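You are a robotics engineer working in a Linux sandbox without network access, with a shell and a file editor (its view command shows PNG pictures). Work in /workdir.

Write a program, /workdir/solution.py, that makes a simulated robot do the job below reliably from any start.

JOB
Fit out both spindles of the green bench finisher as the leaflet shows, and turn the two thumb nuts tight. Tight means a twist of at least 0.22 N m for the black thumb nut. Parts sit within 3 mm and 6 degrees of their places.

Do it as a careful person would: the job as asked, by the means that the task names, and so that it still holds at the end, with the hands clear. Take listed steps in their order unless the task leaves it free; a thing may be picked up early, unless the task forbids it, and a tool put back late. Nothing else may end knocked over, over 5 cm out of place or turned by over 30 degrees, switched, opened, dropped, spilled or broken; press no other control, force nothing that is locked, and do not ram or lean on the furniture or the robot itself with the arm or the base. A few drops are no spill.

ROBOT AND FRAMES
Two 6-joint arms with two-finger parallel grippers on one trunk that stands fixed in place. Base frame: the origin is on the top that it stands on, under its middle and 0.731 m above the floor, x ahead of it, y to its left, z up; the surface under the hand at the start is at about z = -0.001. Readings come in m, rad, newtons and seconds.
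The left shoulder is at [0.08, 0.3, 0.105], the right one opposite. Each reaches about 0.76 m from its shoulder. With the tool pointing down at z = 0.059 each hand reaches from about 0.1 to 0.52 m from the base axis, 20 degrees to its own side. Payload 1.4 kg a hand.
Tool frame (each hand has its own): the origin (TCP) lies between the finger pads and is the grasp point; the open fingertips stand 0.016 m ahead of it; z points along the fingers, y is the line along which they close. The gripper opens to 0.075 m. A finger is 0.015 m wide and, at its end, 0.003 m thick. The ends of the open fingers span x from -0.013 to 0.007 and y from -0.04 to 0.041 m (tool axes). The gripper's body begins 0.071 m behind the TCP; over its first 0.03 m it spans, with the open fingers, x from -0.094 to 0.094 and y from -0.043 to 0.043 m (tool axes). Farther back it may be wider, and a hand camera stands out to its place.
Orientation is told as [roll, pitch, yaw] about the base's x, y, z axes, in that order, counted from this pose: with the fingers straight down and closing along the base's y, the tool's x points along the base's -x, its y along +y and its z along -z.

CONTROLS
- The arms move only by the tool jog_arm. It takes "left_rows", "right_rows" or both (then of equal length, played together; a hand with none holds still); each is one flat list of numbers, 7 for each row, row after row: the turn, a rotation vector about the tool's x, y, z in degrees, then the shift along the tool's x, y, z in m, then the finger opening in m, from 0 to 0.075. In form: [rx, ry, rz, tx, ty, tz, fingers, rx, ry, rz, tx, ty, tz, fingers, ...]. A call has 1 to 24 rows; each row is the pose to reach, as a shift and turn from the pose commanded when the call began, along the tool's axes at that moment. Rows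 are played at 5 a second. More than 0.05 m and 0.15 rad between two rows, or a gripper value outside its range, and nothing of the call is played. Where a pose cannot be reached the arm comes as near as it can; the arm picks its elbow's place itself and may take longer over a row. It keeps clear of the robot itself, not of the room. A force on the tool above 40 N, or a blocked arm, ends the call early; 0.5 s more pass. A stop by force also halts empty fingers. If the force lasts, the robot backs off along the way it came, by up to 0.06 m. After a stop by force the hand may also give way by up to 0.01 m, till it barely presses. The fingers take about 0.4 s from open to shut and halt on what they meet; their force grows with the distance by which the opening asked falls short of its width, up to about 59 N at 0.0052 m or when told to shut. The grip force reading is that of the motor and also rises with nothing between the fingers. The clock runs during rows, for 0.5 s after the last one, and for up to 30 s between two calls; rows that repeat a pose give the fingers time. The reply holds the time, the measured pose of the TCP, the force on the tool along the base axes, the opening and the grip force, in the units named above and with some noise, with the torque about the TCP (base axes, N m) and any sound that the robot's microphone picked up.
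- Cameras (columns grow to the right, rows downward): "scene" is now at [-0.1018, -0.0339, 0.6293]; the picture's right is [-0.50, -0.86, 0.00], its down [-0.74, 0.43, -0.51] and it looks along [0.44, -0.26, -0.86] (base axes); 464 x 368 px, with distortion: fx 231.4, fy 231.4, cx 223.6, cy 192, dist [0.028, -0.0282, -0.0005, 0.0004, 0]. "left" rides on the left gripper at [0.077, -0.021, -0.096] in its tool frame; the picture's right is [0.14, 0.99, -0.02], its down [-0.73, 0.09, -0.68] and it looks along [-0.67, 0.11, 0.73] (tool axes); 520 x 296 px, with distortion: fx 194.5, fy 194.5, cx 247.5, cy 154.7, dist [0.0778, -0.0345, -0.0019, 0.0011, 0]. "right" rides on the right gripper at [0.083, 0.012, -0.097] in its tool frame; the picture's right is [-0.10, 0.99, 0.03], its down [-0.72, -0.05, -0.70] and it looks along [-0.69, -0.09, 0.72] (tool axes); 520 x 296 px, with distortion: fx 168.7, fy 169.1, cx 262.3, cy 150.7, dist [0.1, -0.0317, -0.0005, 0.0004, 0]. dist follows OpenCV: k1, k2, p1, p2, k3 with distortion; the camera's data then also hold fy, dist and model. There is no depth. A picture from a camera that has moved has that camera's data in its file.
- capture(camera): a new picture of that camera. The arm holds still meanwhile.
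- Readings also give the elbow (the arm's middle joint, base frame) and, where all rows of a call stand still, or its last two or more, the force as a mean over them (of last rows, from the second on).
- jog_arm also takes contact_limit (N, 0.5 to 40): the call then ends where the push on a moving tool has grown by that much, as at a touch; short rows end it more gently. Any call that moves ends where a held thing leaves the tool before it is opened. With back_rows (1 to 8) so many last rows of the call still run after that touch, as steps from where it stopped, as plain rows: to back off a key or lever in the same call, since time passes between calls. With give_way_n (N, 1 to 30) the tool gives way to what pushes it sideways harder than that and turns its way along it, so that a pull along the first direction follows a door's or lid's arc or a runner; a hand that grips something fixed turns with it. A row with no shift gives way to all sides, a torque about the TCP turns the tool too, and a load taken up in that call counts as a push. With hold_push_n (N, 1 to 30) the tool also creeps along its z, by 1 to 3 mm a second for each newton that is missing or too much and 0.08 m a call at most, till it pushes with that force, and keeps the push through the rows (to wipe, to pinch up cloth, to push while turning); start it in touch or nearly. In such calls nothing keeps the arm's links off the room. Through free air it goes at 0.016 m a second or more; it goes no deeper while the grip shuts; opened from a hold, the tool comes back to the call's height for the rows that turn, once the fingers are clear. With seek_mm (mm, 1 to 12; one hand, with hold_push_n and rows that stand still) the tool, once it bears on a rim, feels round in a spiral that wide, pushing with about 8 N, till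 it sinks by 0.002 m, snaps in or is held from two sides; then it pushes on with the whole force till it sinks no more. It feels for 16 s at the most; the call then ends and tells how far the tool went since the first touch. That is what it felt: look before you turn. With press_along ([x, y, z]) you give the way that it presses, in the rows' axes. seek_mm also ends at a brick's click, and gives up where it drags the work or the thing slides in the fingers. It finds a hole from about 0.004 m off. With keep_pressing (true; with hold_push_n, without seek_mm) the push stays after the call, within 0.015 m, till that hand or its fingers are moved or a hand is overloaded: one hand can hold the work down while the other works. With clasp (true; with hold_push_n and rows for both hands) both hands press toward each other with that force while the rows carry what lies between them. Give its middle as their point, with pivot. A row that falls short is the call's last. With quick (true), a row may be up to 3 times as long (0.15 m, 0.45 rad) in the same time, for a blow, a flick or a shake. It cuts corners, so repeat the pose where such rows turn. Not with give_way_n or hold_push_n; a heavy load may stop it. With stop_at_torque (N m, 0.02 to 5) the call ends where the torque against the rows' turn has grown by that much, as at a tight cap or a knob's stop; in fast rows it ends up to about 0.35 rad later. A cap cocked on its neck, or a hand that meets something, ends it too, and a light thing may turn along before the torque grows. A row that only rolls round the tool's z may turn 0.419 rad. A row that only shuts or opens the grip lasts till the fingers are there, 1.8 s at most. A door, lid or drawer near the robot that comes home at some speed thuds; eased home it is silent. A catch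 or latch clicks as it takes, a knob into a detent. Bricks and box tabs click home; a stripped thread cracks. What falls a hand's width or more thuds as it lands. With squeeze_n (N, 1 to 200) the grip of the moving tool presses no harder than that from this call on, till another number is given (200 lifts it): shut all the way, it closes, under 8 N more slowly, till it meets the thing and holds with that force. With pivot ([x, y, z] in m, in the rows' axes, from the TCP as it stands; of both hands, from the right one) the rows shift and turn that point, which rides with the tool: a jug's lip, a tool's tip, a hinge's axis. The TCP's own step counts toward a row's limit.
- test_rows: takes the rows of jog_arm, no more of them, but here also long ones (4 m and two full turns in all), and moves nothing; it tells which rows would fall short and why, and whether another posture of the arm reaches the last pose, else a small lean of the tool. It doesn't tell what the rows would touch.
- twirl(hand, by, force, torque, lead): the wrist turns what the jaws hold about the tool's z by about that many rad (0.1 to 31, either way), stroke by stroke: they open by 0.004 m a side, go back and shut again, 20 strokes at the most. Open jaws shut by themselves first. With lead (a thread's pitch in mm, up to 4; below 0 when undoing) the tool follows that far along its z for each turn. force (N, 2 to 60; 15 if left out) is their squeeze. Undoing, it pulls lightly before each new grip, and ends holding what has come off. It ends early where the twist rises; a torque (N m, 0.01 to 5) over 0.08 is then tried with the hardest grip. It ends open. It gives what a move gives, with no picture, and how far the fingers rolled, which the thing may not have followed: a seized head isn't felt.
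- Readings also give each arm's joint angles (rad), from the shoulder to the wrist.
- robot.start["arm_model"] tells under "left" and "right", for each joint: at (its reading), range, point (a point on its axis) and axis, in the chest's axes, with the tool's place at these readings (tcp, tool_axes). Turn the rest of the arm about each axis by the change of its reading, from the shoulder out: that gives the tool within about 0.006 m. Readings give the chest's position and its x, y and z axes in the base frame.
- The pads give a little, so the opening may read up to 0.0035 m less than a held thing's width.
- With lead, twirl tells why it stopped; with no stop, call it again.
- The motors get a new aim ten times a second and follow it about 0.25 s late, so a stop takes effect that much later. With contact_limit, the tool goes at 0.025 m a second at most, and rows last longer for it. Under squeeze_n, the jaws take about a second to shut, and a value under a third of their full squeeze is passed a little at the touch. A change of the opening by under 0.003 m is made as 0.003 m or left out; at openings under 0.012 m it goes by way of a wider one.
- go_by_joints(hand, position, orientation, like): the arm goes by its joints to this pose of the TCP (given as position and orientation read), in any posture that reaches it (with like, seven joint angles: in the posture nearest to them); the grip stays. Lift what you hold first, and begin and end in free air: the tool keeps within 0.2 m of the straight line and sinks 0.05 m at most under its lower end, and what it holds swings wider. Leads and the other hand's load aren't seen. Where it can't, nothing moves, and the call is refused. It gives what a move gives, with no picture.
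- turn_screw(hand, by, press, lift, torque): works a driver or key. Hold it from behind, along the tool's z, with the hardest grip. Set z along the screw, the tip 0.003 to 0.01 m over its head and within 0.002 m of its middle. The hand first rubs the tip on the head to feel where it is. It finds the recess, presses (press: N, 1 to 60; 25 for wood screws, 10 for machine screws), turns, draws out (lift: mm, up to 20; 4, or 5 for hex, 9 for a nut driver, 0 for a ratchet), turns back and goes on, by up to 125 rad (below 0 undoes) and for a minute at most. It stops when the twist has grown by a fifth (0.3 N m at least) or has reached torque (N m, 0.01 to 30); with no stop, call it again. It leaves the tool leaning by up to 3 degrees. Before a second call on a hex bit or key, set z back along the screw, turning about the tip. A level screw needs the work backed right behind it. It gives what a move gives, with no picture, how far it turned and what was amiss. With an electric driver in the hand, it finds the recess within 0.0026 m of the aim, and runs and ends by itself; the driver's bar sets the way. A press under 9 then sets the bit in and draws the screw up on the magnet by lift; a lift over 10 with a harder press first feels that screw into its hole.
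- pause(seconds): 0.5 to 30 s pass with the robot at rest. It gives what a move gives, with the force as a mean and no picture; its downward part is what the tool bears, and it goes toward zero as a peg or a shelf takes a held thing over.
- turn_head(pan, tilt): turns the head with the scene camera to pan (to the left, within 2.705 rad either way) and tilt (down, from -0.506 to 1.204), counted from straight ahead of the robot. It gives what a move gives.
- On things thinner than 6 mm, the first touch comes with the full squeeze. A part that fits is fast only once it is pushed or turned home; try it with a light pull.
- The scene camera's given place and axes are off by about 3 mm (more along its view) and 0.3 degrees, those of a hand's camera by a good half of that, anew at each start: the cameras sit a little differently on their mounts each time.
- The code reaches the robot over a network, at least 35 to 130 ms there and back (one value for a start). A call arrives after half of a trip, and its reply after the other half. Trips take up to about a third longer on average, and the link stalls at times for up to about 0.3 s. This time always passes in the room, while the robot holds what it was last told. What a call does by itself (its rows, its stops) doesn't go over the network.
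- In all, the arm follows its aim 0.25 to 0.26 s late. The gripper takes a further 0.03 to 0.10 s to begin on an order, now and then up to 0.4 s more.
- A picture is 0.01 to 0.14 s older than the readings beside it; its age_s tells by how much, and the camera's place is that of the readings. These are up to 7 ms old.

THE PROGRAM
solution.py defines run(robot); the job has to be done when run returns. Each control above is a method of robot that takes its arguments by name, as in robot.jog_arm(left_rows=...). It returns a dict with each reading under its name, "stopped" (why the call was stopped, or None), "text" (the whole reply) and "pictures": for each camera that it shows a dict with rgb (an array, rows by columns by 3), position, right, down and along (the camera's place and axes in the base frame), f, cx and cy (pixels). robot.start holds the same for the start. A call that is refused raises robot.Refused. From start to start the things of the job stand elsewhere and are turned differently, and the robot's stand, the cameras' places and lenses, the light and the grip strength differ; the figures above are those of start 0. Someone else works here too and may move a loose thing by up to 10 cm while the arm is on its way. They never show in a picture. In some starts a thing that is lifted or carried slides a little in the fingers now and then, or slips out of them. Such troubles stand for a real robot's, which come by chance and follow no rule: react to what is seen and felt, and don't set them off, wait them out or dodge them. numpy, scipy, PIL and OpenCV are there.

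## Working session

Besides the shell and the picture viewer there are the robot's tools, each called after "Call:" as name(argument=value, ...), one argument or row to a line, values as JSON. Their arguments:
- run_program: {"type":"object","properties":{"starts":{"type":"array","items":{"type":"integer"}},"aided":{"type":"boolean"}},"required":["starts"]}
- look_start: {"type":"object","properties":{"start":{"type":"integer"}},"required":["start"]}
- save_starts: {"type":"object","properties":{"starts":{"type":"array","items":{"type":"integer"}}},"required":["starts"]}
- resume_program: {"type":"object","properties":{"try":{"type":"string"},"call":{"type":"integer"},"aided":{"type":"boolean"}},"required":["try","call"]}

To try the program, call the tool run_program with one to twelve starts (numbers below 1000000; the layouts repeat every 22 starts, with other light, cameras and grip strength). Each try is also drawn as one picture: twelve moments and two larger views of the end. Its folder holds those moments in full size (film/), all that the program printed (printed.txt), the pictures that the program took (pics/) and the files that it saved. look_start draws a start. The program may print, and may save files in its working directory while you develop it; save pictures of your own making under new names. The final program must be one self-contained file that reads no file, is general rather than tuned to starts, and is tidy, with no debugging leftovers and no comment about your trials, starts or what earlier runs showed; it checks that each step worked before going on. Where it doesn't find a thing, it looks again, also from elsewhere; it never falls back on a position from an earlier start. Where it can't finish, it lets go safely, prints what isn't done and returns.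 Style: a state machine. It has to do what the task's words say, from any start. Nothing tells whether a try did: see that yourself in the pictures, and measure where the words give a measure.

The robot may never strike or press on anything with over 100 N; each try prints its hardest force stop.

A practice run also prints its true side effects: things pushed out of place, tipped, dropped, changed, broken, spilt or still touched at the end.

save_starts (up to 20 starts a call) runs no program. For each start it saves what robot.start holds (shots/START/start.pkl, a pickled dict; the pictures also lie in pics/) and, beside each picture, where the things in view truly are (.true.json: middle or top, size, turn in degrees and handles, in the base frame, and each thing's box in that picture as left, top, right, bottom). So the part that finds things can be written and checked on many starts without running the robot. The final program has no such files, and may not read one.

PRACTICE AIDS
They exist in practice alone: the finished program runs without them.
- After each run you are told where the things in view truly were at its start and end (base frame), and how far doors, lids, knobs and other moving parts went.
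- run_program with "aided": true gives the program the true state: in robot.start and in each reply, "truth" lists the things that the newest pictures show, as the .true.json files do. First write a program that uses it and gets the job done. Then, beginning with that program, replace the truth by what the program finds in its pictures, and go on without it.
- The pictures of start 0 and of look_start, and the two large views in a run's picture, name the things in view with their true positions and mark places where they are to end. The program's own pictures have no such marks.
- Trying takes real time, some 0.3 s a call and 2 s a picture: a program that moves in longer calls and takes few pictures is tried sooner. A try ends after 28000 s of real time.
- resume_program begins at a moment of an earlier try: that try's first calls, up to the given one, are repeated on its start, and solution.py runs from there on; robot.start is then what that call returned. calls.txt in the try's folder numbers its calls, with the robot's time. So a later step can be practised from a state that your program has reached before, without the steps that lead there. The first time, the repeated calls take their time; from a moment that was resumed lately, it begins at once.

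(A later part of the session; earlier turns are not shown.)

```bash
cd /workdir && cat src/c_bench.py
```

```text
# ---------------------------------------------------------------- the bench

# The finisher in its own frame, before the common scale.
BODY = np.array([0.110, 0.256, 0.050])
SCREWS = lattice([-0.043, 0.043], [-0.1175, 0.1175], [0.051]).reshape(-1, 3)
SPINDLES = np.array([[0.0, 0.072, 0.0], [0.0, -0.072, 0.0]])
COLLAR, TIP, SHAFT_RADIUS = 0.058, 0.200, 0.0053
LEAFLET_LEAN, LEAFLET_LENGTH = 0.48, 0.30
CLUTTER_HEIGHT = 0.045
CELL = 0.002
PLAN = lattice(np.arange(-0.02, 0.72, CELL), np.arange(-0.84, 0.44, CELL), [0.0])

# A mark's point `local` lies in the plane through the camera that has this `normal`, in the camera's axes.
Sighting = namedtuple("Sighting", "view local normal spread")


class Mark:
    """Something on the table whose place is fitted to its sightings."""

    def __init__(self, place, yaw=0.0):
        self.pose = np.array([place[0], place[1], yaw])
        self.sightings = []

    def sight(self, view, local, point, across=None, pixels=0.3):
        """Notes that the mark's point `local` shows at `point`; with `across`, in that direction only."""
        ray = unit((point - view.position) @ view.axes)
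        first = unit(np.cross(ray, [0, 1, 0])) if across is None else across @ view.axes
        spread = np.hypot(pixels / view.focal[0], 0.0004 / norm(point - view.position))
        for normal in [first, np.cross(ray, first)] if across is None else [first]:
            self.sightings.append(Sighting(view, local, normal, spread))


class Part(Mark):
    def __init__(self, place):
        super().__init__(place)
        self.ballots, self.votes = [], dict.fromkeys(KINDS, 0.0)
        self.misses = 0
        self.present = True

    def vote(self, ballots):
        """Counts ballots (kind, place, weight). Those from different sides agree only on a kind of the right height."""
        self.ballots += ballots
        for kind in KINDS:
            own = np.array([[*place[:2], weight] for voted, place, weight in self.ballots if voted == kind]).reshape(-1, 3)
            agreement = 1 / (1 + (norm(own[:, None, :2] - own[:, :2], axis=2) / 0.005) ** 2)
            self.votes[kind] = np.max(agreement @ own[:, 2], initial=0.0)

    @property
    def kind(self):
        return max(KINDS, key=self.votes.get)

    @property
    def belief(self):
        return self.votes[self.kind] * 0.5 ** self.misses


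class Bench:
    """All that is known of the table and the things on it, and of the errors of the arms and cameras."""

    def __init__(self, rigs):
        self.rigs = rigs
        self.table, self.scale = -0.005, 1.0
        self.views, self.parts = [], []
        self.finisher = self.leaflet = self.rack = self.clutter = None
        self.stacks = ([], [])

    # -------- where things are

    def locate(self, mark, local):
        return np.array([*mark.pose[:2], self.table]) + self.scale * local @ rot(2, mark.pose[2]).T

    def top(self, part):
        return self.locate(part, UP * part.kind.height)

    def spindle(self, side, height=TIP):
        return self.locate(self.finisher, SPINDLES[side] + UP * height)

    def seat(self, side):
        """Where the next part comes to rest on a spindle."""
        return self.spindle(side, COLLAR + sum(kind.height for kind in self.stacks[side]))

    def loose(self, kind=None, belief=0.6):
        """The parts that lie on the table, the surest first."""
        found = [p for p in self.parts if p.present and p.belief >= belief and kind in (None, p.kind)]
        return sorted(found, key=lambda part: -part.belief)

    def body(self):
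        return Box(self.locate(self.finisher, UP * BODY / 2), rot(2, self.finisher.pose[2]), BODY * self.scale / 2)

    def shape(self, kind, top):
        return [Post(top, kind.grip * self.scale)] + (
            [Post(top - UP * kind.wall * self.scale, kind.radius * self.scale)] if kind.grip < kind.radius else [])

    def stack(self, side, kinds=None):
        """The parts on a spindle, as obstacles."""
        kinds = kinds or self.stacks[side]
        tops = COLLAR + np.cumsum([kind.height for kind in kinds])
        return [post for kind, top in zip(kinds, tops) for post in self.shape(kind, self.spindle(side, top))]

    def bounds(self):
        """The wall behind the leaflet, and the back of the next work place on the left."""
        axes = rot(2, self.finisher.pose[2])
        return [Box(self.leaflet.middle + axes @ middle, axes, np.ones(3)) for middle in ([1.12, 0, 0], [0.88, 1.48, 0])]

    # -------- fitting

    def adjust(self, rounds=4):
        """Fits the errors of the rigs, the table's height, the scale and all places to the sightings."""
        marks = [mark for mark in [self.finisher] + self.parts if mark.sightings]
        sightings = [sighting for mark in marks for sighting in mark.sightings]
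        if not sightings:
            return
        names = list(self.rigs)
        views = sorted(dict.fromkeys(s.view for s in sightings), key=lambda view: names.index(view.camera))
        states = {name: np.array([view.state for view in views if view.camera == name]) for name in names}
        rigs = {name: rig for name, rig in self.rigs.items() if len(states[name])}
        of_view = np.array([views.index(s.view) for s in sightings])
        of_mark = np.repeat(np.arange(len(marks)), [len(mark.sightings) for mark in marks])
        local = np.array([UP * marks[m].kind.height if s.local is None else s.local for m, s in zip(of_mark, sightings)])
        normal = np.array([s.normal / s.spread for s in sightings])
        spread = np.concatenate([[0.004, 0.04]] + [rig.SPREAD.ravel() for rig in rigs.values()])
        ends = np.cumsum([2] + [rig.SPREAD.size for rig in rigs.values()])

        def misfit(values, poses):
            cameras = [rig.camera(states[name], values[:, a:b].reshape((-1, 1) + rig.SPREAD.shape))
                       for (name, rig), a, b in zip(rigs.items(), ends, ends[1:])]
            position, axes = (np.concatenate(column, axis=1)[:, of_view] for column in zip(*cameras))
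            points = poses[..., of_mark, :] * [1, 1, 0] + UP * (values[:, None, :1] - 0.005)
            points = points + (1 + values[:, None, 1:2]) * apply(rot(2, poses[..., of_mark, 2]), local)
            return np.sum(unit(points - position) * apply(axes, normal), axis=-1)

        values = np.concatenate([[self.table + 0.005, self.scale - 1]] + [rig.errors.ravel() for rig in rigs.values()])
        poses, count = np.array([mark.pose for mark in marks]), len(values)
        for tolerance in np.geomspace(rounds ** 2 / 3, 2.0, rounds):
            tried = misfit(values + 1e-6 * np.eye(count + 1, count, -1), poses)
            slopes = np.zeros((len(sightings), count + poses.size))
            slopes[:, :count] = (tried[1:] - tried[0]).T / 1e-6
            for k, moved in enumerate(misfit(values[None], poses + 1e-6 * np.eye(3)[:, None])):
                slopes[np.arange(len(sightings)), count + 3 * of_mark + k] = (moved - tried[0]) / 1e-6
            weighted = slopes.T / (1 + (tried[0] / tolerance) ** 2)
            stiffness = np.concatenate([spread ** -2, np.full(poses.size, 0.05 ** -2)])
            pull = stiffness * np.concatenate([values, np.zeros(poses.size)])
            step = np.linalg.solve(weighted @ slopes + np.diag(stiffness), weighted @ tried[0] + pull)
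            values, poses = values - step[:count], poses - step[count:].reshape(-1, 3)
        self.table, self.scale = values[0] - 0.005, values[1] + 1
        for rig, a, b in zip(rigs.values(), ends, ends[1:]):
            rig.errors = values[a:b].reshape(rig.SPREAD.shape)
        for mark, pose in zip(marks, poses):
            mark.pose = pose
        for view in self.views:
            self.place(view)

    def place(self, view):
        rig = self.rigs[view.camera]
        view.position, view.axes = rig.camera(view.state, rig.errors)

    # -------- reading pictures

    def mask(self, view):
        """Marks what hides the table in a view, and notes the table's tone there."""
        for box in [self.body()] + ([self.leaflet] if self.leaflet else []):
            view.cover(box.cloud())
        for side in (0, 1):
            for post in self.stack(side) + [Post(self.spindle(side), SHAFT_RADIUS)]:
                view.cover(np.linspace(self.spindle(side, COLLAR), post.top, 8)[:, None] + spokes(16) * post.radius)
        self.note_table_tone(view)

    def note_table_tone(self, view):
        points = PLAN[::5, ::5].reshape(-1, 3) + UP * self.table
        points = points[(points[:, 0] > 0.1) & (points[:, 1] > -0.6) & (points[:, 1] < 0.2)]
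        points = points[view.shows(points) & (unit(view.position - points)[:, 2] > 0.35)]
        view.table_tone = np.median(tone(view.sample(points) if len(points) > 20 else view.rgb.reshape(-1, 3)), axis=0)

    def detect(self, view):
        """The verdicts on everything in a view that looks like a part lying on the table."""
        grid = lattice(np.arange(-0.02, 0.72, 0.0015), np.arange(-0.78, 0.34, 0.0015), [self.table + 0.018])
        usable = view.shows(grid) & (unit(view.position - grid)[..., 2] > 0.45)
        if usable.sum() < 500:
            return []
        window = ndimage.find_objects(usable.astype(int))[0]
        found = [judge(view, point, self.table, self.scale)
                 for point in ring_candidates(view, grid[window], usable[window], self.scale)]
        kept = []
        for verdicts in sorted(filter(None, found), key=lambda v: -max(score for score, _ in v.values())):
            kind = max(verdicts, key=lambda k: verdicts[k][0])
            score, top = verdicts[kind]
            if score > 0.33 and all(norm((top - other)[:2]) > 0.8 * (kind.radius + k.radius) for k, other, _ in kept):
                kept.append((kind, top, verdicts))
        return kept

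    def absorb(self, view, doubt=0.012):
        """Takes in a view whose camera may be off by `doubt` on the table: updates the parts and all errors."""
        clear = view.free.copy()
        if view not in self.views:
            self.views.append(view)
        if doubt > 0.02:
            self.mask(view)
            for part, top, _ in self.match(view, doubt):
                if part:
                    part.sight(view, None, top)
            self.adjust(8)
            self.forget(view)
            view.free = clear.copy()
        self.sight_finisher(view)
        self.mask(view)
        seen = []
        for part, top, verdicts in self.match(view, min(doubt, 0.012)):
            if part is None:
                part = Part(top)
                self.parts.append(part)
            sharpness = min(2.0, 0.004 / view.grain(top))
            part.vote([(kind, place, max(score - 0.25, 0) * sharpness) for kind, (score, place) in verdicts.items()])
            score, top = verdicts.get(part.kind, (0.3, top))
            part.sight(view, None, top, pixels=0.18 / max(score, 0.1))
            part.misses = 0
            seen.append(part)
        for part in self.loose(belief=0):
            if part not in seen and self.in_plain_view(view, part):
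                part.misses += 1
                part.present = part.belief > 0.05
        view.free = clear
        self.adjust()
        self.merge_doubles()
        return seen

    def merge_doubles(self):
        parts = self.loose(belief=0)
        for k, part in enumerate(parts):
            for surer in parts[:k]:
                if part.present and surer.present and norm(part.pose[:2] - surer.pose[:2]) < 0.018:
                    surer.vote(part.ballots)
                    surer.sightings += part.sightings
                    surer.misses = min(surer.misses, part.misses)
                    part.present, part.sightings = False, []

    def forget(self, view):
        for mark in [self.finisher] + self.parts:
            mark.sightings = [sighting for sighting in mark.sightings if sighting.view is not view]

    def in_plain_view(self, view, part):
        top = self.top(part)
        return (view.camera != "scene" and unit(view.position - top)[2] > 0.65
                and view.shows(top + spokes(12) * part.kind.face * [[[0.3]], [[1.2]]]).all())

    def match(self, view, doubt):
        """Pairs what a view shows with the known parts, allowing for one common shift."""
        found, known = self.detect(view), self.loose(belief=0)
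        if not found or not known:
            return [(None, top, verdicts) for _, top, verdicts in found]
        tops = [self.top(part) for part in known]
        shifts = np.array([[view.slide(top, other[2]) - other for other in tops] for _, top, _ in found])
        alike = np.array([[part.kind in verdicts or part.belief < 1 for part in known] for _, _, verdicts in found])
        near = np.vstack([shifts[alike & (norm(shifts, axis=2) < doubt)], np.zeros(3)])
        support = np.exp(-(norm(near[:, None] - near, axis=2) / (0.25 * doubt)) ** 2).sum(axis=1)
        gaps = np.where(alike, norm(shifts - near[support.argmax()], axis=2), 1.0)
        return [(known[row.argmin()] if row.min() < 0.006 + 0.2 * doubt else None, top, verdicts)
                for row, (_, top, verdicts) in zip(gaps, found)]

    def sight_finisher(self, view):
        """Notes where a view shows the finisher's four screws."""
        steps = np.arange(-14, 15) * 0.0008
        for local in SCREWS:
            grid = self.locate(self.finisher, local + lattice(steps, steps, [0.0]))
            if view.shows(grid).all() and unit(view.position - grid[14, 14])[2] > 0.5:
                pale = np.log(view.sample(grid) @ [0.5, 0, 0.5] + 12)
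                soft = ndimage.gaussian_filter(pale, 2.0)
                around = [ndimage.shift(soft, 8 * way[:2], order=1, mode="nearest") for way in spokes(8)]
                spot = (soft - np.max(around, axis=0))[7:-7, 7:-7]
                if spot.max() > 0.08:
                    i, j = np.unravel_index(spot.argmax(), spot.shape)
                    window = np.s_[i + 2:i + 13, j + 2:j + 13]
                    weight = np.maximum(soft[window] - soft[i + 7, j + 7] + 0.6 * spot.max(), 0)
                    self.finisher.sight(view, local, np.tensordot(weight, grid[window]) / weight.sum())

    def find_finisher(self):
        """Fits the finisher's outline to the green in the views; tells whether it is there."""
        area = PLAN[90:310, 60:470]
        for view in self.views:
            self.note_table_tone(view)
        levels = [self.mosaic(area + UP * (self.table + z)) @ [0, -0.75, 0.5] for z in (0.008, BODY[2])]
        green = np.clip(ndimage.grey_closing(np.minimum(*levels), 7) / 0.04 - 2.2, -1, 1).astype(np.float32)
        offsets = lattice(*[np.arange(-80, 81) * CELL] * 2, [0.0])
        best = (0.0,)
        for yaw, scale in lattice(np.arange(-0.3, 0.301, 0.015), np.arange(0.92, 1.09, 0.02)).reshape(-1, 2):
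            outline = np.clip(0.5 - Box(0, rot(2, yaw), BODY * scale / 2).distance(offsets) / CELL, 0, 1)
            fit = cv2.filter2D(green, -1, outline)
            if fit.max() > max(best[0], 0.3 * outline.sum()):
                best = fit.max(), Mark(area.reshape(-1, 3)[fit.argmax()], yaw), scale
        if best[0]:
            _, self.finisher, self.scale = best
        return best[0] > 0

    def mosaic(self, grid):
        """The tones on a level grid, counted from the table's, as most views agree on them."""
        layers = [np.where((view.shows(grid) & (unit(view.position - grid)[..., 2] > 0.5))[..., None],
                           tone(view.sample(grid)) - view.table_tone, np.inf) for view in self.views]
        layers = np.sort(layers, axis=0)
        middle = np.take_along_axis(layers, np.maximum(np.isfinite(layers).sum(axis=0)[None] - 1, 0) // 2, axis=0)[0]
        return np.where(np.isfinite(middle), middle, 0.0)

    def find_edge(self, heading, reaches, span, contrast):
        """The straight edge on the table, seen from the finisher toward `heading`, with the greatest contrast."""
        best = (-np.inf,)
        for yaw in self.finisher.pose[2] + heading + np.arange(-0.12, 0.121, 0.015):
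            grid = self.locate(self.finisher, 0 * UP) + lattice(reaches, span, [0.0]) @ rot(2, yaw).T
            tones = self.mosaic(grid)
            step = contrast((tones[3:] + tones[2:-1] - tones[1:-2] - tones[:-3]) / 2).mean(axis=1)
            if step.max() > best[0]:
                best = step.max(), grid[step.argmax() + 1:step.argmax() + 3].mean(axis=(0, 1)), rot(2, yaw)
        return best[1:]

    def find_surroundings(self):
        """Finds the leaflet behind the finisher, the rack beyond the table's right edge and the clutter."""
        foot, axes = self.find_edge(0, np.arange(0.085, 0.19, CELL), np.arange(-0.14, 0.141, 0.01),
                                    lambda step: np.clip(step[..., 0], -0.5, 0.5))
        span = np.arange(-0.32, 0.321, 0.004)
        strips = self.mosaic(foot + lattice([-0.008, -0.005, 0.004, 0.006], span, [0.0]) @ axes.T)[..., 0]
        paper = np.cumsum(np.clip(strips[2:].mean(axis=0) - strips[:2].mean(axis=0), 0, 0.4) - 0.2)
        ends = span[[paper[:len(span) // 2].argmin(), len(span) // 2 + paper[len(span) // 2:].argmax()]]
        half = np.array([0.004, np.ptp(ends) / 2 + 0.002, LEAFLET_LENGTH / 2])
        axes = axes @ rot(1, LEAFLET_LEAN)
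        self.leaflet = Box(foot + axes @ [half[0], ends.mean() + 0.002, half[2]], axes, half)

        edge, axes = self.find_edge(-np.pi / 2, np.arange(0.30, 0.42, CELL), np.arange(-0.3, 0.2, 0.015),
                                    lambda step: np.clip(step[..., 1] + step[..., 2], -0.4, 0.4))
        self.rack = Box(edge + axes[:, 0] * 0.515, axes, np.array([0.5, 2.0, 2.0]))

        grid = PLAN[::2, ::2] + UP * (self.table + 0.012)
        tones = self.mosaic(grid)
        odd = (tones[..., 1] + tones[..., 2] > 0.25) | (tones[..., 0] < -0.8)
        odd &= (grid - self.locate(self.finisher, 0 * UP)) @ self.body().axes[:, 1] > 0.2
        odd &= (grid - self.leaflet.middle) @ self.leaflet.axes[:, 1] > half[1] + 0.02 - (grid[..., 0] < foot[0] - 0.03)
        for part in self.loose():
            odd &= Post(self.top(part) + UP, part.kind.radius * self.scale).distance(grid) > 0.006
        odd = ndimage.binary_opening(ndimage.binary_closing(odd), iterations=3)
        self.clutter = Clutter(ndimage.distance_transform_edt(~odd) * 2 * CELL - CELL, self.table + CLUTTER_HEIGHT)

    def review(self):
        """Reads all pictures again, now that the cameras' errors and the scale are known."""
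        self.parts = [part for part in self.parts if part.present]
        for part in self.parts:
            earlier, part.ballots = part.ballots, []
            part.vote([(kind, place, 0.1 * weight) for kind, place, weight in earlier])
        for view in self.views:
            self.forget(view)
            self.absorb(view)


class Clutter(namedtuple("Clutter", "aside top")):
    """Other things on the table, as a map of the level distance from them."""

    def distance(self, points):
        cell = np.rint((points[..., :2] - PLAN[0, 0, :2]) / (2 * CELL)).astype(int)
        cell = np.clip(cell, 0, np.array(self.aside.shape) - 1)
        return np.maximum(self.aside[cell[..., 0], cell[..., 1]], points[..., 2] - self.top)
```

```bash
cd /workdir && sed -n 1,330p src/e_job.py
```

```text
# ---------------------------------------------------------------- planning grasps

# `way` points from the part to where the hand comes from; `room` is the least gap to other things on that way.
# A `direct` grasp takes the part to its spindle, any other to a better place on the table.
Grasp = namedtuple("Grasp", "merit room arm part lean turn way opening direct", defaults=[False])
APPROACH = np.array([0.0, 0.012, 0.025, 0.04, 0.055, 0.07])
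ALL_LEANS = np.arange(-0.65, 0.91, 0.05)


def pinch(lean):
    """The point between the fingertips, in tool axes, through which a held part's axis runs."""
    return np.multiply.outer(lean, [0.006, 0.0, 0.0]) + [0.0005, 0.0, 0.012]


def pinch_depth(kind, scale):
    """How far under a part's top the fingertips hold it."""
    return min(kind.wall * scale - 0.0058, 0.5 * kind.wall * scale)


class Strategist:
    """Decides which part to take, how to hold it, and where to leave it on the way."""

    def __init__(self, bench, arms, planner):
        self.bench, self.arms, self.planner = bench, arms, planner
        self.fitter = arms["right"]
        self.tried = []

    def grasp_path(self, grasp, top, distances):
        """Joint angles at these distances along the grasp's way from a part whose top lies at `top`."""
        point = top - UP * pinch_depth(grasp.part.kind, self.bench.scale)
        return grasp.arm.reach(pinch(grasp.lean), point + np.multiply.outer(distances, grasp.way), grasp.turn)

    def plan_grasp(self, arm, part, leans, obstacles=None, roll=0.0):
        """The best grasp of a part with one of these leans, with the wrist rolled near to `roll` if there is a choice."""
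        obstacles = obstacles or self.planner.obstacles(arm, [part])
        heading, lean, slant = lattice(np.arange(0, 2 * np.pi, 0.07), leans, [0, 1]).reshape(-1, 3).T
        turn, top = attitude(heading, lean), self.bench.top(part)
        way = np.where(slant[:, None], -turn[..., 2], UP)
        opening = min(WIDE, 2 * part.kind.grip * self.bench.scale + 0.013)
        q = self.grasp_path(Grasp(0, 0, arm, part, lean, turn, way, opening), top, APPROACH)
        cost = 0.0004 * (np.abs(q[0, :, 4]) + np.abs(q[0, :, 5] - roll)) + 0.006 * np.abs(lean - lean.clip(-0.4, 0.5))
        for tried in self.tried:
            if tried.part is part and tried.arm is arm:
                cost += 0.006 * np.exp(-np.sum((turn - tried.turn) ** 2, axis=(1, 2)) / 0.3)
        good = np.flatnonzero(((arm.chain.slack(q) > 0.05) & (q[..., ELBOW] > 0.2)).all(axis=0) & (lean > slant - 0.7))
        if not len(good):
            return Grasp(-1.0, -1.0, arm, part, *[None] * 4)
        room = self.planner.clearance(arm, q[0, good], obstacles, opening)
        good = good[np.argsort(cost[good] - np.minimum(room, 0.02))[:60]]
        room = self.planner.clearance(arm, q[:, good].reshape(-1, 6), obstacles, opening).reshape(len(q), -1)
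        least = room.min(axis=0)
        merit = np.minimum(least, 0.008) + 0.2 * np.minimum(least, 0.02) + 0.05 * room.mean(axis=0) - cost[good]
        best = good[merit.argmax()]
        return Grasp(merit.max(), least[merit.argmax()], arm, part, lean[best], turn[best], way[best], opening)

    def plan_shift(self, part, depth=2):
        """The grasp with which to move a part to a better place, or first another part that is in its way."""
        grasp = self.plan_grasp(self.fitter, part, ALL_LEANS)
        if grasp.room < 0.005 or grasp.lean > 0.72:
            grasp = max(grasp, self.plan_grasp(self.arms["left"], part, ALL_LEANS), key=lambda g: g.merit)
        if grasp.room > 0.005 or not depth:
            return grasp
        arm, bench, planner = grasp.arm, self.bench, self.planner
        free = self.plan_grasp(arm, part, ALL_LEANS, planner.obstacles(arm, bench.parts))
        if free.room < grasp.room + 0.001:
            return grasp
        path = self.grasp_path(free, bench.top(part), APPROACH)
        blocker = min((other for other in bench.loose() if other is not part), key=lambda other: planner.clearance(
            arm, path, bench.shape(other.kind, bench.top(other)), free.opening).min())
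        return max(grasp, self.plan_shift(blocker, depth - 1), key=lambda g: g.merit)

    def plan_fetch(self, parts, side):
        """The grasp that takes one of these like parts straight to a spindle, or else a shift that prepares for it."""
        lean, roll = self.carrying_pose(parts[0].kind, side)
        grasp = max((self.plan_grasp(self.fitter, part, [lean], roll=roll) for part in parts), key=lambda g: g.merit)
        if grasp.room > 0.005 and grasp.merit > 0.002:
            return grasp._replace(direct=True)
        return max(map(self.plan_shift, parts), key=lambda g: g.merit)

    def hemmed_in(self):
        """The parts behind the finisher that are harder to get at once the spindles are full."""
        bench, arm, found = self.bench, self.fitter, []
        now = self.planner.obstacles(arm, bench.parts)
        later = now + [post for side in (0, 1) for post in bench.stack(side, [k for k, s in STEPS if s == side])]
        for part in bench.loose():
            if part.pose[0] > bench.finisher.pose[0]:
                room = self.plan_grasp(arm, part, ALL_LEANS[::2], later).room
                if room < 0.006 and self.plan_grasp(arm, part, ALL_LEANS[::2], now).room > room + 0.001:
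                    found.append(part)
        return found

    def free_spot(self, arm, kind, lean):
        """The grasp with which this arm can leave its load where the fitting arm can take it for a spindle."""
        bench = self.bench
        places = lattice(np.arange(0.12, 0.46, 0.015), np.arange(-0.62, 0.16, 0.015), [bench.table]).reshape(-1, 3)
        room = np.min([obstacle.distance(places) for obstacle in self.planner.obstacles(self.fitter)], axis=0) - kind.radius
        room = np.minimum(room, bench.rack.distance(places) - 0.09)
        merit = np.minimum(room, 0.05) - 0.02 * norm(places - arm.pose()[0], axis=1)
        merit -= 0.3 * np.maximum(np.abs(norm((places - self.fitter.chain.base)[:, :2], axis=1) - 0.3) - 0.1, 0)
        carrying = min(self.carrying_pose(kind, side)[0] for side in {side for wanted, side in STEPS if wanted == kind})
        spots = []
        for place in places[np.argsort(-merit + (room < 0.012))[:60:3]]:
            part = Part(place)
            part.vote([(kind, place, 2.0)])
            grasp = self.plan_grasp(arm, part, [lean])
            spots.append((min(grasp.room, self.plan_grasp(self.fitter, part, [carrying]).room - 0.004), grasp))
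            if spots[-1][0] > 0.006:
                break
        grasp = max(spots, key=lambda spot: spot[0])[1]
        if grasp.room < -0.005:
            raise Trouble(f"there is no free place for the {kind.name}")
        return grasp

    def work_heights(self, kind, side):
        """The highest, middle and lowest height of the fingertips over the spindle's tip while they put a part on."""
        bench = self.bench
        below = kind.height * bench.scale - pinch_depth(kind, bench.scale)
        return np.linspace(HOVER + below, max(bench.seat(side)[2] - bench.spindle(side)[2] + below, -0.12), 3)

    def spindle_turn(self, kind, side, lean):
        """The tool's best axes for putting a part on a spindle, their margin, and the wrist's roll."""
        arm, planner = self.fitter, self.planner
        turns = attitude(np.arange(0, 2 * np.pi, 0.05), lean)
        q = arm.reach(pinch(lean), self.bench.spindle(side) + UP * self.work_heights(kind, side)[:, None, None], turns)
        slack = arm.chain.slack(q).min(axis=0)
        good = slack >= min(slack.max(), 0.03)
        room = planner.clearance(arm, q[:, good].reshape(-1, 6), planner.obstacles(arm, but_side=side), WIDE)
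        margin = np.minimum(8 * room.reshape(3, -1).min(axis=0), slack[good])
        return turns[good][margin.argmax()], margin.max(), q[0, good][margin.argmax(), 5]

    def carrying_pose(self, kind, side):
        """The least backward lean at which the wrist can lift a part over a spindle, and the wrist's roll there."""
        for lean in np.arange(-0.38, -0.66, -0.03):
            _, margin, roll = self.spindle_turn(kind, side, lean)
            if margin > 0.06:
                break
        return lean, roll


# ---------------------------------------------------------------- the job

# Views for the survey, in the terms of Chain.posture, with the azimuth counted from the finisher's.
TOURS = {"right": ((-0.5, 0.22, 0.25, -2.5, -0.65), (0.2, 0.21, 0.24, -2.5, -0.65), (0.9, 0.25, 0.25, -2.4, -0.6),
                   (0.65, 0.42, 0.25, -2.2, -0.6), (0.15, 0.41, 0.265, -2.2, -0.65), (-0.25, 0.41, 0.265, -2.2, -0.65),
                   (0.0, 0.2, 0.22, 0.0, 0.35), (0.7, 0.3, 0.15, 1.2, 0.1), (0.6, 0.42, 0.25, 2.2, -0.6),
                   (-0.1, 0.4, 0.265, 2.2, -0.65), (-0.55, 0.41, 0.25, 2.2, -0.6), (-0.7, 0.24, 0.2, 2.3, -0.5)),
         "left": ((-0.1, 0.3, 0.25, 2.3, -0.6), (0.2, 0.4, 0.25, 2.2, -0.6), (0.1, 0.36, 0.17, 0.0, 0.2),
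                  (-0.1, 0.36, 0.25, -2.3, -0.6), (0.35, 0.42, 0.25, -2.2, -0.6))}

SEARCHED = lattice(np.arange(0.02, 0.69, 0.025), np.arange(-0.74, 0.3, 0.025), [0.01]).reshape(-1, 3)

HOVER = 0.014
NUT_LEAN, NUT_PITCH = 0.55, 0.002
TIGHT = 0.42  # N m beyond the joints' friction: nearly twice what is asked, as the reading is rough


class Job:
    """The state machine: each state is a method that returns the next state, or None at the end."""

    def __init__(self, robot):
        self.robot = robot
        self.arms = {hand: Arm(robot, hand) for hand in ("right", "left")}
        self.arm = self.arms["right"]
        self.bench = Bench({"scene": Mast(), **{hand: arm.rig for hand, arm in self.arms.items()}})
        self.planner = Planner(self.bench, self.arms)
        self.strategist = Strategist(self.bench, self.arms, self.planner)
        self.grasp = self.turn = self.tip = self.viewpoint = self.slack_nut = None
        self.to_shift, self.way_out, self.spindle_errors = [], [], defaultdict(list)
        self.felt_on = self.nut_started = False
        self.suspicion = np.ones(len(SEARCHED))
        self.nut_height = 0.012
        self.searches = self.troubles = self.picks = 0

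    def run(self):
        state = self.prepare
        while state:
            try:
                state = state()
            except (Trouble, ValueError, self.robot.Refused) as trouble:
                state = self.react(state, trouble)

    @property
    def steps_left(self):
        return STEPS[sum(map(len, self.bench.stacks)):]

    # -------- looking round

    def look(self, camera):
        view = View(camera, self.robot.capture(camera=camera)["pictures"][camera])
        view.state = self.bench.rigs[camera].state(view, self.arm.sense)
        self.bench.place(view)
        for arm in self.arms.values():
            position, turn = arm.pose()
            for cloud in gripper_clouds(arm.width):
                view.cover(position + cloud @ turn.T)
            if camera == "scene":
                joints = arm.chain.skeleton(arm.q)[0]
                for ends in zip(joints, joints[1:]):
                    view.cover(np.linspace(*ends, 8)[:, None] + 0.035 * lattice(*[[-1, 1]] * 3).reshape(-1, 3))
        return view

    def prepare(self):
        """Draws both hands back, clear of all that may stand on the table, and finds the finisher."""
        bench = self.bench
        for arm in self.arms.values():
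            arm.lift(0.25)
            arm.follow(np.linspace(arm.q, arm.rest, 10))
        for pan in (-0.45, -0.1, -0.8):
            self.robot.turn_head(pan=pan, tilt=0.95)
            bench.views.append(self.look("scene"))
            if bench.find_finisher():
                break
        else:
            raise Trouble("the finisher is not in sight")
        behind_arm = self.arm.chain.base[1] + 0.06 - bench.finisher.pose[1]
        if behind_arm > 0:
            for azimuth, height, lean in ((-1.3, 0.26, 0.5), (-1.45, 0.12, 0.0)):
                self.arm.follow(np.linspace(self.arm.q, self.arm.chain.posture([azimuth, 0.17, height, 0, lean, 0]), 10))
                bench.views.append(self.look("scene"))
            bench.find_finisher()
        for view in bench.views:
            bench.absorb(view)
        bench.find_surroundings()
        return self.survey

    def survey(self):
        """Looks at the bench from all round, which also tells the errors of the arm's readings."""
        arm, bench, planner = self.arm, self.bench, self.planner
        for azimuth, distance, *rest in TOURS[arm.hand]:
            options = arm.chain.posture([[0.8 * arm.azimuth(bench.finisher.pose) + azimuth + 0.06 * k,
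                                          distance - 0.008 * k, *rest, 0] for k in range(7)])
            good = (planner.clearance(arm, options, planner.obstacles(arm)) > 0.027) & (arm.chain.slack(options) > 0.03)
            if good.any():
                planner.travel(arm, options[good.argmax()])
                bench.absorb(self.look(arm.hand), doubt=0.07)
        if arm is self.strategist.fitter:
            bench.find_finisher()
            bench.find_surroundings()
            bench.review()
            bench.find_surroundings()
            self.to_shift = self.strategist.hemmed_in()
        arm.surveyed = True
        return self.choose

    def lose(self, place):
        """Lets the search for a missing part begin round the place where it was last."""
        self.suspicion = 0.01 + np.exp(-(norm((SEARCHED - place)[:, :2], axis=1) / 0.11) ** 2)
        self.searches = 0

    def search(self):
        """Looks from where the most is seen of the places at which a missing part may lie."""
        self.searches += 1
        if self.searches > 20:
            return self.give_up(f"no {self.steps_left[0][0].name} is to be found")
        self.change_arm(self.strategist.fitter)
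        arm, bench, planner = self.arm, self.bench, self.planner
        places = lattice(np.arange(-1.4, 1.5, 0.15), [0.2, 0.28, 0.36, 0.42, 0.48]).reshape(-1, 2)
        options = arm.chain.posture([[*place, height, way * heading, lean, 0] for place in places for way in (-1, 1)
                                     for height, heading, lean in ((0.26, 2.2, -0.65), (0.16, 2.2, -0.4), (0.14, 1.4, -0.1))])
        options = options[arm.chain.slack(options) > 0.04]
        options = options[planner.clearance(arm, options, planner.obstacles(arm), WIDE) > 0.02]
        arm.grip(WIDE)
        view, sights = self.look(arm.hand), []
        for q in options:
            view.position, view.axes = arm.rig.camera(np.array([q, 0 * q]), arm.rig.errors)
            rays = unit(view.position - SEARCHED)
            lines = SEARCHED + rays * np.arange(0, 0.2, 0.015)[:, None, None]
            hidden = np.min([box.distance(lines) for box in (bench.body(), bench.leaflet, bench.rack)], axis=(0, 1)) < 0.008
            sights.append(view.shows(SEARCHED[:, None] + 0.025 * spokes(4)).all(axis=1) * ~hidden * rays[:, 2] ** 3)
        best = np.argmax(sights @ self.suspicion)
        self.suspicion *= 1 - 0.95 * sights[best] ** 0.5
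        planner.travel(arm, options[best])
        bench.absorb(self.look(arm.hand))
        bench.absorb(self.look("scene"))
        return self.choose

    def choose(self):
        if self.slack_nut is not None:
            return self.run_nut_down
        if not self.steps_left:
            return self.finish
        kind, side = self.steps_left[0]
        self.to_shift = [part for part in self.to_shift if part in self.bench.loose()]
        wanted = Counter(other for other, _ in self.steps_left)
        parts = self.bench.loose(kind)[:wanted[kind]]
        if not parts or self.searches < 3 and wanted - Counter(part.kind for part in self.bench.loose()):
            return self.search
        self.grasp = self.strategist.plan_shift(self.to_shift[0]) if self.to_shift else self.strategist.plan_fetch(parts, side)
        DEBUG("plan", self.grasp.part.kind.name, self.grasp.part.pose[:2] * 1e3, self.grasp.arm.hand, self.grasp.lean, self.grasp.room * 1e3)
        if self.grasp.room < -0.01:
            self.grasp.part.present = False
            self.lose(self.bench.top(self.grasp.part))
            raise Trouble(f"the {self.grasp.part.kind.name} is out of reach")
        self.change_arm(self.grasp.arm)
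        return self.pick if self.arm.surveyed else self.survey

    def change_arm(self, arm):
        if arm is not self.arm:
            self.planner.travel(self.arm, self.arm.rest)
            self.arm, arm.aim_known = arm, False

    # -------- picking up and setting down

    def spot(self, part):
        """Takes a picture and tells where the part's top lies as seen from here."""
        bench, view = self.bench, self.look(self.arm.hand)
        misses = part.misses
        if unit(view.position - bench.top(part))[2] > 0.65:
            bench.absorb(view)
        bench.mask(view)
        top = bench.top(part)
        seen, score = find_close(view, top, part.kind, bench.scale, 0.01, [0.0])
        if score > 0.65:
            part.misses = 0
        elif part.misses > misses:
            part.present = False
            self.lose(top)
            raise Trouble(f"the {part.kind.name} is not where it was")
        ray = unit(seen - view.position)
        DEBUG("  spot", score, (seen - top) * 1e3)
        return seen + ray * ((top - seen) @ ray) if score > 0.35 else top

    def holds(self):
        kind = self.arm.load.kind
        return -0.004 < 2 * kind.grip * self.bench.scale - self.arm.width < (0.012 if kind in SOFT else 0.0055)

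    def check_grip(self):
        if not self.holds():
            raise Trouble(f"the {self.arm.load.kind.name} is not in the fingers")
```

```bash
cd /workdir && sed -n 331,700p src/e_job.py
```

```text
    def let_go(self):
        self.arm.grip(2 * self.arm.load.kind.grip * self.bench.scale + 0.013)
        self.arm.load = None

    def back_out(self):
        """Takes the hand out of a tight place by the way that was planned for it."""
        arm, way_out, self.way_out = self.arm, self.way_out, []
        rest = [q for q in way_out if arm.rig.pose(q)[0][2] > arm.pose()[0][2]]
        if rest:
            arm.follow(rest)

    def pick(self):
        grasp, arm, part, kind = self.grasp, self.arm, self.grasp.part, self.grasp.part.kind

        def at(distances):
            return self.strategist.grasp_path(grasp, top, distances)

        self.picks += 1
        if self.picks > 60:
            return self.give_up("the parts keep getting away")
        top = self.bench.top(part)
        self.strategist.tried.append(grasp)
        self.planner.travel(arm, at(APPROACH[-1]), min(WIDE, grasp.opening + 2 * max(grasp.room, 0)))
        top = self.spot(part)
        room = self.planner.clearance(arm, at(APPROACH), self.planner.obstacles(arm, [part]), grasp.opening).min()
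        if part.kind != kind or room < min(grasp.room, 0.005) - 0.007:
            return self.choose
        self.way_out, near = at(APPROACH), kind.wall + 0.01
        arm.follow(at(np.linspace(APPROACH[-1], near, 5)), grasp.opening)
        arm.settle(at(near))
        arm.follow(at(np.linspace(near, 0.0, 5)))
        arm.settle(at(0.0), tries=2)
        arm.grip(0.0, squeeze_n=12 if kind == MOP else 18 if kind in SOFT else 35)
        position, turn = arm.pose()
        arm.load = Load(kind, (top - position) @ turn * [1, 0, 1], unit(UP @ turn * [1, 0, 1]))
        DEBUG("  grip", arm.width * 1e3, 2 * kind.grip * self.bench.scale * 1e3, (position - arm.rig.pose(at(0.0))[0]) * 1e3)
        part.present = False
        self.check_grip()
        self.back_out()
        self.check_grip()
        return self.carry if grasp.direct else self.set_down

    def set_down(self):
        arm = self.arm
        grasp = self.strategist.free_spot(arm, arm.load.kind, arm.load.lean)

        def at(distances):
            return arm.reach(arm.load.top, self.bench.top(grasp.part) + np.multiply.outer(distances, grasp.way), grasp.turn)

        self.planner.travel(arm, at(APPROACH[-1]))
        self.check_grip()
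        self.way_out = at(APPROACH)
        arm.follow(at([0.055, 0.04, 0.028, 0.018, 0.01, 0.005, 0.001]))
        arm.settle(at(0.001), tries=2)
        self.check_grip()
        self.let_go()
        self.bench.parts.append(grasp.part)
        self.back_out()
        return self.choose

    # -------- putting a part on its spindle

    def inspect_load(self):
        """Measures where the held part lies in the hand, which holds it level."""
        arm = self.arm
        view, (position, turn) = self.look(arm.hand), arm.pose()
        view.free[:] = 1
        top, score = find_close(view, arm.place_of(arm.load.top), arm.load.kind, self.bench.scale, 0.01,
                                np.arange(-0.01, 0.0061, 0.002))
        DEBUG("  load", score, arm.load.top * 1e3, (top - position) @ turn * 1e3, overlay(self, view, top, [(top, arm.load.kind.face * self.bench.scale)], arm.load.kind.name, 45, 2))
        if score > 0.3:
            arm.load = arm.load._replace(top=(top - position) @ turn)

    def mouth(self):
        """The lower end of the held part's hole, in tool axes."""
        load = self.arm.load
        return load.top - load.axis * load.kind.height * self.bench.scale

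    def over_tip(self, heights):
        return self.arm.reach(self.mouth(), self.tip + np.multiply.outer(heights, UP), self.turn)

    def depth(self):
        return self.tip[2] - self.arm.place_of(self.mouth())[2]

    def lower(self, depth, pace):
        """Lowers the held part along the spindle; tells whether it followed."""
        self.arm.follow(self.over_tip(-np.r_[self.depth():depth:pace, depth]))
        self.check_grip()
        return self.depth() > depth - 0.007

    def held_sideways(self):
        """Whether the spindle keeps the held part from following the hand to the sides."""
        arm, gone = self.arm, []
        middle, turn = arm.place_of(self.mouth()) + UP * 0.001, arm.pose()[1]
        for way in spokes(3):
            arm.follow(arm.reach(self.mouth(), middle + np.outer([0.004, 0.008], way), turn))
            gone.append((arm.place_of(self.mouth()) - middle) @ way)
        arm.follow([arm.reach(self.mouth(), middle, turn)])
        DEBUG("   sideways", np.array(gone) * 1e3)
        return np.mean(gone) < 0.0045

    def carry(self):
        arm, (kind, side) = self.arm, self.steps_left[0]
        self.turn, _, roll = self.strategist.spindle_turn(kind, side, arm.load.lean)
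        errors = self.spindle_errors[side, roll > 0][-3:]
        self.tip = self.bench.spindle(side) + np.sum(errors, axis=0) / (len(errors) + 0.5)
        self.viewpoint, self.felt_on = self.over_tip(HOVER), False
        self.planner.travel(arm, self.viewpoint)
        self.check_grip()
        return self.thread

    def thread(self):
        """Dips the part onto the spindle's tip, each time where the hole most likely is, until it goes on."""
        arm, (kind, side) = self.arm, self.steps_left[0]
        places = self.tip + lattice(*[np.arange(-0.009, 0.0091, 0.0002)] * 2, [0.0])
        odds = (1 + (norm(places - self.tip, axis=2) / 0.0025) ** 2) ** -2.5
        touches = []
        for attempt in range(45):
            if attempt % 5 == 0:
                self.inspect_load()
            target = places.reshape(-1, 3)[ndimage.gaussian_filter(odds, 3).argmax()].copy()
            if touches:
                target[2] = np.median(touches[-5:])
            else:
                arm.settle(self.over_tip(0.007))
            arm.take_aim(self.mouth(), target)
            self.tip = np.array([*arm.place_of(self.mouth(), arm.landing(self.mouth(), target[2]))[:2], self.tip[2]])
            self.way_out = self.over_tip(np.r_[-0.16:HOVER:0.015, HOVER])
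            arm.dip(self.mouth(), target[2] - 0.008)
            self.check_grip()
            reached = arm.place_of(self.mouth())
            DEBUG("   try", *((p - self.bench.spindle(side)) * 1e3 for p in (target, self.tip, reached)), (arm.aim - arm.q)[1] * 1e3, TRUE(self, kind))
            if reached[2] < target[2] - 0.0035 and (self.held_sideways() if kind == NUT else self.lower(0.019, 0.003)):
                self.felt_on = True
                return self.slide_down
            for missed in (self.tip, reached):
                odds *= 1 - 0.65 * np.exp(-(norm((places - missed)[..., :2], axis=2) / 0.0011) ** 4)
            touches.append(reached[2])
            arm.dip(self.mouth(), reached[2] + 0.007)
        raise Trouble(f"the {kind.name} does not go onto its spindle")

    def slide_down(self):
        """Takes the part down to its seat. Where it binds, the hand tilts it this way and that, or lets it slide alone."""
        kind, side = self.steps_left[0]
        deepest = self.depth() + 0.005 if kind == NUT else np.ptp(self.strategist.work_heights(kind, side)) - HOVER
        tilts = [Rotation.from_rotvec(way * 0.07 * unit(self.turn[:, axis] * [1, 1, 0])).as_matrix() @ self.turn
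                 for axis in (1, 0) for way in (1, -1)]
        while tilts:
            depth = min(deepest, self.depth() + 0.03)
            if not self.lower(depth, 0.005 if depth < 0.05 else 0.01) and self.depth() < depth - 0.012:
                DEBUG("   stuck", depth * 1e3, self.depth() * 1e3, TRUE(self, kind))
                self.turn = tilts.pop(0)
            elif depth == deepest:
                break
        self.let_go()
        self.back_out()
        return self.verify

    def verify(self):
        """Looks down the spindle. Two signs of three tell that the part is on it: its feel, its outline, its colour."""
        bench, (kind, side) = self.bench, self.steps_left[0]
        self.planner.travel(self.arm, self.viewpoint)
        view = self.look(self.arm.hand)
        bench.note_table_tone(view)
        top = bench.spindle(side) + UP * 0.011 if kind == NUT else bench.seat(side) + UP * kind.height * bench.scale
        seen, score = find_close(view, top, kind, bench.scale, 0.006, [0.0])
        misfit = min(tone_misfit(face_tone(view, seen, kind, bench.scale) + [shade, 0, 0], kind.top) for shade in (0, 0.25))
        DEBUG("   on", score, misfit, (seen - top) * 1e3, keep('on', view, side, list(bench.stacks[side]), self.tip, top, bench.scale))
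        if sum([self.felt_on, score > 0.33, misfit < 3]) < 2:
            self.lose(top)
            raise Trouble(f"the {kind.name} is not on its spindle")
        if score > 0.45:
            self.spindle_errors[side, self.viewpoint[5] > 0].append(seen - top)
        bench.stacks[side].append(kind)
        if kind == NUT:
            self.slack_nut, self.nut_height, self.nut_started = side, 0.012, False
        return self.choose

    # -------- turning a nut tight

    def at_nut(self, headings, heights=0.0):
        """Joint angles with the fingertips round the slack nut's knob, the hand turned about the spindle."""
        arm, bench = self.arm, self.bench
        knob = bench.seat(self.slack_nut) + UP * (self.nut_height - NUT.height * bench.scale)
        return arm.reach(pinch(NUT_LEAN), knob + np.multiply.outer(heights, UP), attitude(arm.azimuth(knob) + headings, NUT_LEAN))

    def widest_stroke(self):
        """The headings, in the order of a tightening stroke, through which the hand can turn about the nut."""
        arm, planner, headings = self.arm, self.planner, np.linspace(1.2, -1.2, 19)
        q = self.at_nut(headings)
        room = planner.clearance(arm, q, planner.obstacles(arm, but_side=self.slack_nut), 0.05)
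        runs, count = ndimage.label((arm.chain.slack(q) > 0.07) & (room > 0.008))
        if not count:
            raise Trouble("no room to turn the thumb nut")
        return headings[runs == 1 + np.bincount(runs)[1:].argmax()]

    def grip_nut(self, squeeze):
        """Shuts the fingers on the nut's knob; if they meet the wider flange under it, the next grip is set higher."""
        self.arm.grip(0.0, squeeze_n=squeeze)
        excess = self.arm.width - 2 * NUT.grip * self.bench.scale
        if abs(excess) > 0.0055:
            if excess < -0.015 and not self.nut_started:
                self.lose(self.bench.spindle(self.slack_nut))
                self.bench.stacks[self.slack_nut].pop()
                self.slack_nut = None
            raise Trouble("the thumb nut is not between the fingers")
        self.nut_started = True
        if excess > 0.001:
            self.nut_height = min(self.nut_height + 0.002, 0.018)

    def run_nut_down(self):
        """Turns the nut stroke by stroke, in a grip that slips long before the thread could strip, till it is seated."""
        arm, stroke = self.arm, self.widest_stroke()
        opening, middle = 2 * NUT.grip * self.bench.scale + 0.014, np.median(stroke)
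        self.planner.travel(arm, self.at_nut(middle, 0.04), opening)
        self.way_out = self.at_nut(middle, [0.01, 0.025, 0.04])
        arm.follow([*self.at_nut(middle, [0.03, 0.02, 0.01]), *self.at_nut(stroke[stroke >= middle][::-1])])
        twists = []
        for _ in range(int(75 / np.ptp(stroke))):
            arm.settle(self.at_nut(stroke[0]), 0.003)
            self.grip_nut(18)
            path = self.at_nut(stroke, (stroke - stroke[0]) * NUT_PITCH / (2 * np.pi))
            aims, width = arm.leading(path), arm.width
            stopped = arm.play(aims[:3]) or arm.play(aims[2:], stop_at_torque=0.2) or arm.width < width - 0.003
            twists.append(arm.twist)
            DEBUG("   stroke", arm.twist * 100, arm.width * 1e3, TRUE(self, NUT), stopped or None)
            arm.grip(opening)
            if stopped or twists[-1] > min(np.median(twists) + 0.13, 0.35):
                arm.renew_aim()
                here = stroke[norm(path - arm.q, axis=1).argmin()]
                arm.follow(self.at_nut(np.linspace(here, min(middle + 0.5, stroke[0]), 12)))
                return self.tighten
            arm.follow(self.at_nut(stroke[::-1]))
        raise Trouble("the thumb nut does not come to its seat")

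    def tighten(self):
        """Turns the seated nut on in small steps, in a hard grip, until the twist is well above what is asked."""
        arm, stroke = self.arm, self.widest_stroke()
        opening, heading = arm.opening, min(np.median(stroke) + 0.5, stroke[0])
        idle = []
        for heading in heading - np.array([0.15, 0.2, 0.25]):
            arm.follow(self.at_nut(np.array([heading + 0.025, heading])))
            idle.append(arm.twist)
        self.grip_nut(50)
        lead, tight = arm.aim - self.at_nut(heading), False
        for heading in np.arange(heading - 0.035, max(heading - 0.9, stroke[-1]), -0.035):
            before = arm.twist
            arm.command([self.at_nut(heading) + lead] * 2)
            tight = (before + arm.twist) / 2 - np.mean(idle) > TIGHT
            DEBUG("   tighten", arm.twist * 100, np.mean(idle) * 100, TRUE(self, NUT))
            if tight:
                break
        arm.play([self.at_nut(heading + 0.04) + lead])
        arm.grip(opening)
        self.way_out = self.at_nut(heading, [0.01, 0.025, 0.04])
        if tight:
            self.slack_nut = None
        self.back_out()
        return self.choose

    # -------- the end, and what goes wrong

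    def finish(self):
        self.planner.travel(self.arm, self.arm.rest, WIDE)
        print("Both spindles are fitted out and both thumb nuts are tight.")

    def react(self, state, trouble):
        print(f"Trouble in {state.__name__}: {trouble}")
        self.troubles += 1
        if state == self.leave:
            return None
        if self.troubles > 30 or not self.bench.rack:
            return self.give_up(trouble)
        return self.recover_at_spindle if state in (self.thread, self.slide_down) else self.recover

    def recover(self):
        """Frees the hand, and lets the search begin where a part has left it."""
        arm = self.arm
        if arm.load:
            arm.grip(arm.opening)
            if not self.holds():
                self.lose(arm.pose()[0])
                self.let_go()
        elif arm.opening == 0:
            arm.grip(max(0.05, arm.width + 0.013))
        arm.renew_aim()
        self.back_out()
        return self.set_down if arm.load else self.choose if arm.surveyed else self.survey

    def recover_at_spindle(self):
        """A part that has left the hand over its spindle may have fallen onto it."""
        self.recover()
        return self.set_down if self.arm.load else self.verify

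    def give_up(self, reason):
        undone = [f"the {kind.name} on the {SIDES[side]} spindle" for kind, side in self.steps_left]
        if self.slack_nut is not None:
            undone.insert(0, f"tightening the {SIDES[self.slack_nut]} thumb nut")
        print(f"Stopped, as {reason}. Not done: {', '.join(undone) or 'drawing the hand back'}.")
        return self.leave

    def leave(self):
        """Lays down what the hand holds and draws it back."""
        if self.bench.rack:
            if self.recover() == self.set_down:
                self.set_down()
            self.planner.travel(self.arm, self.arm.rest)


def run(robot):
    Job(robot).run()
```

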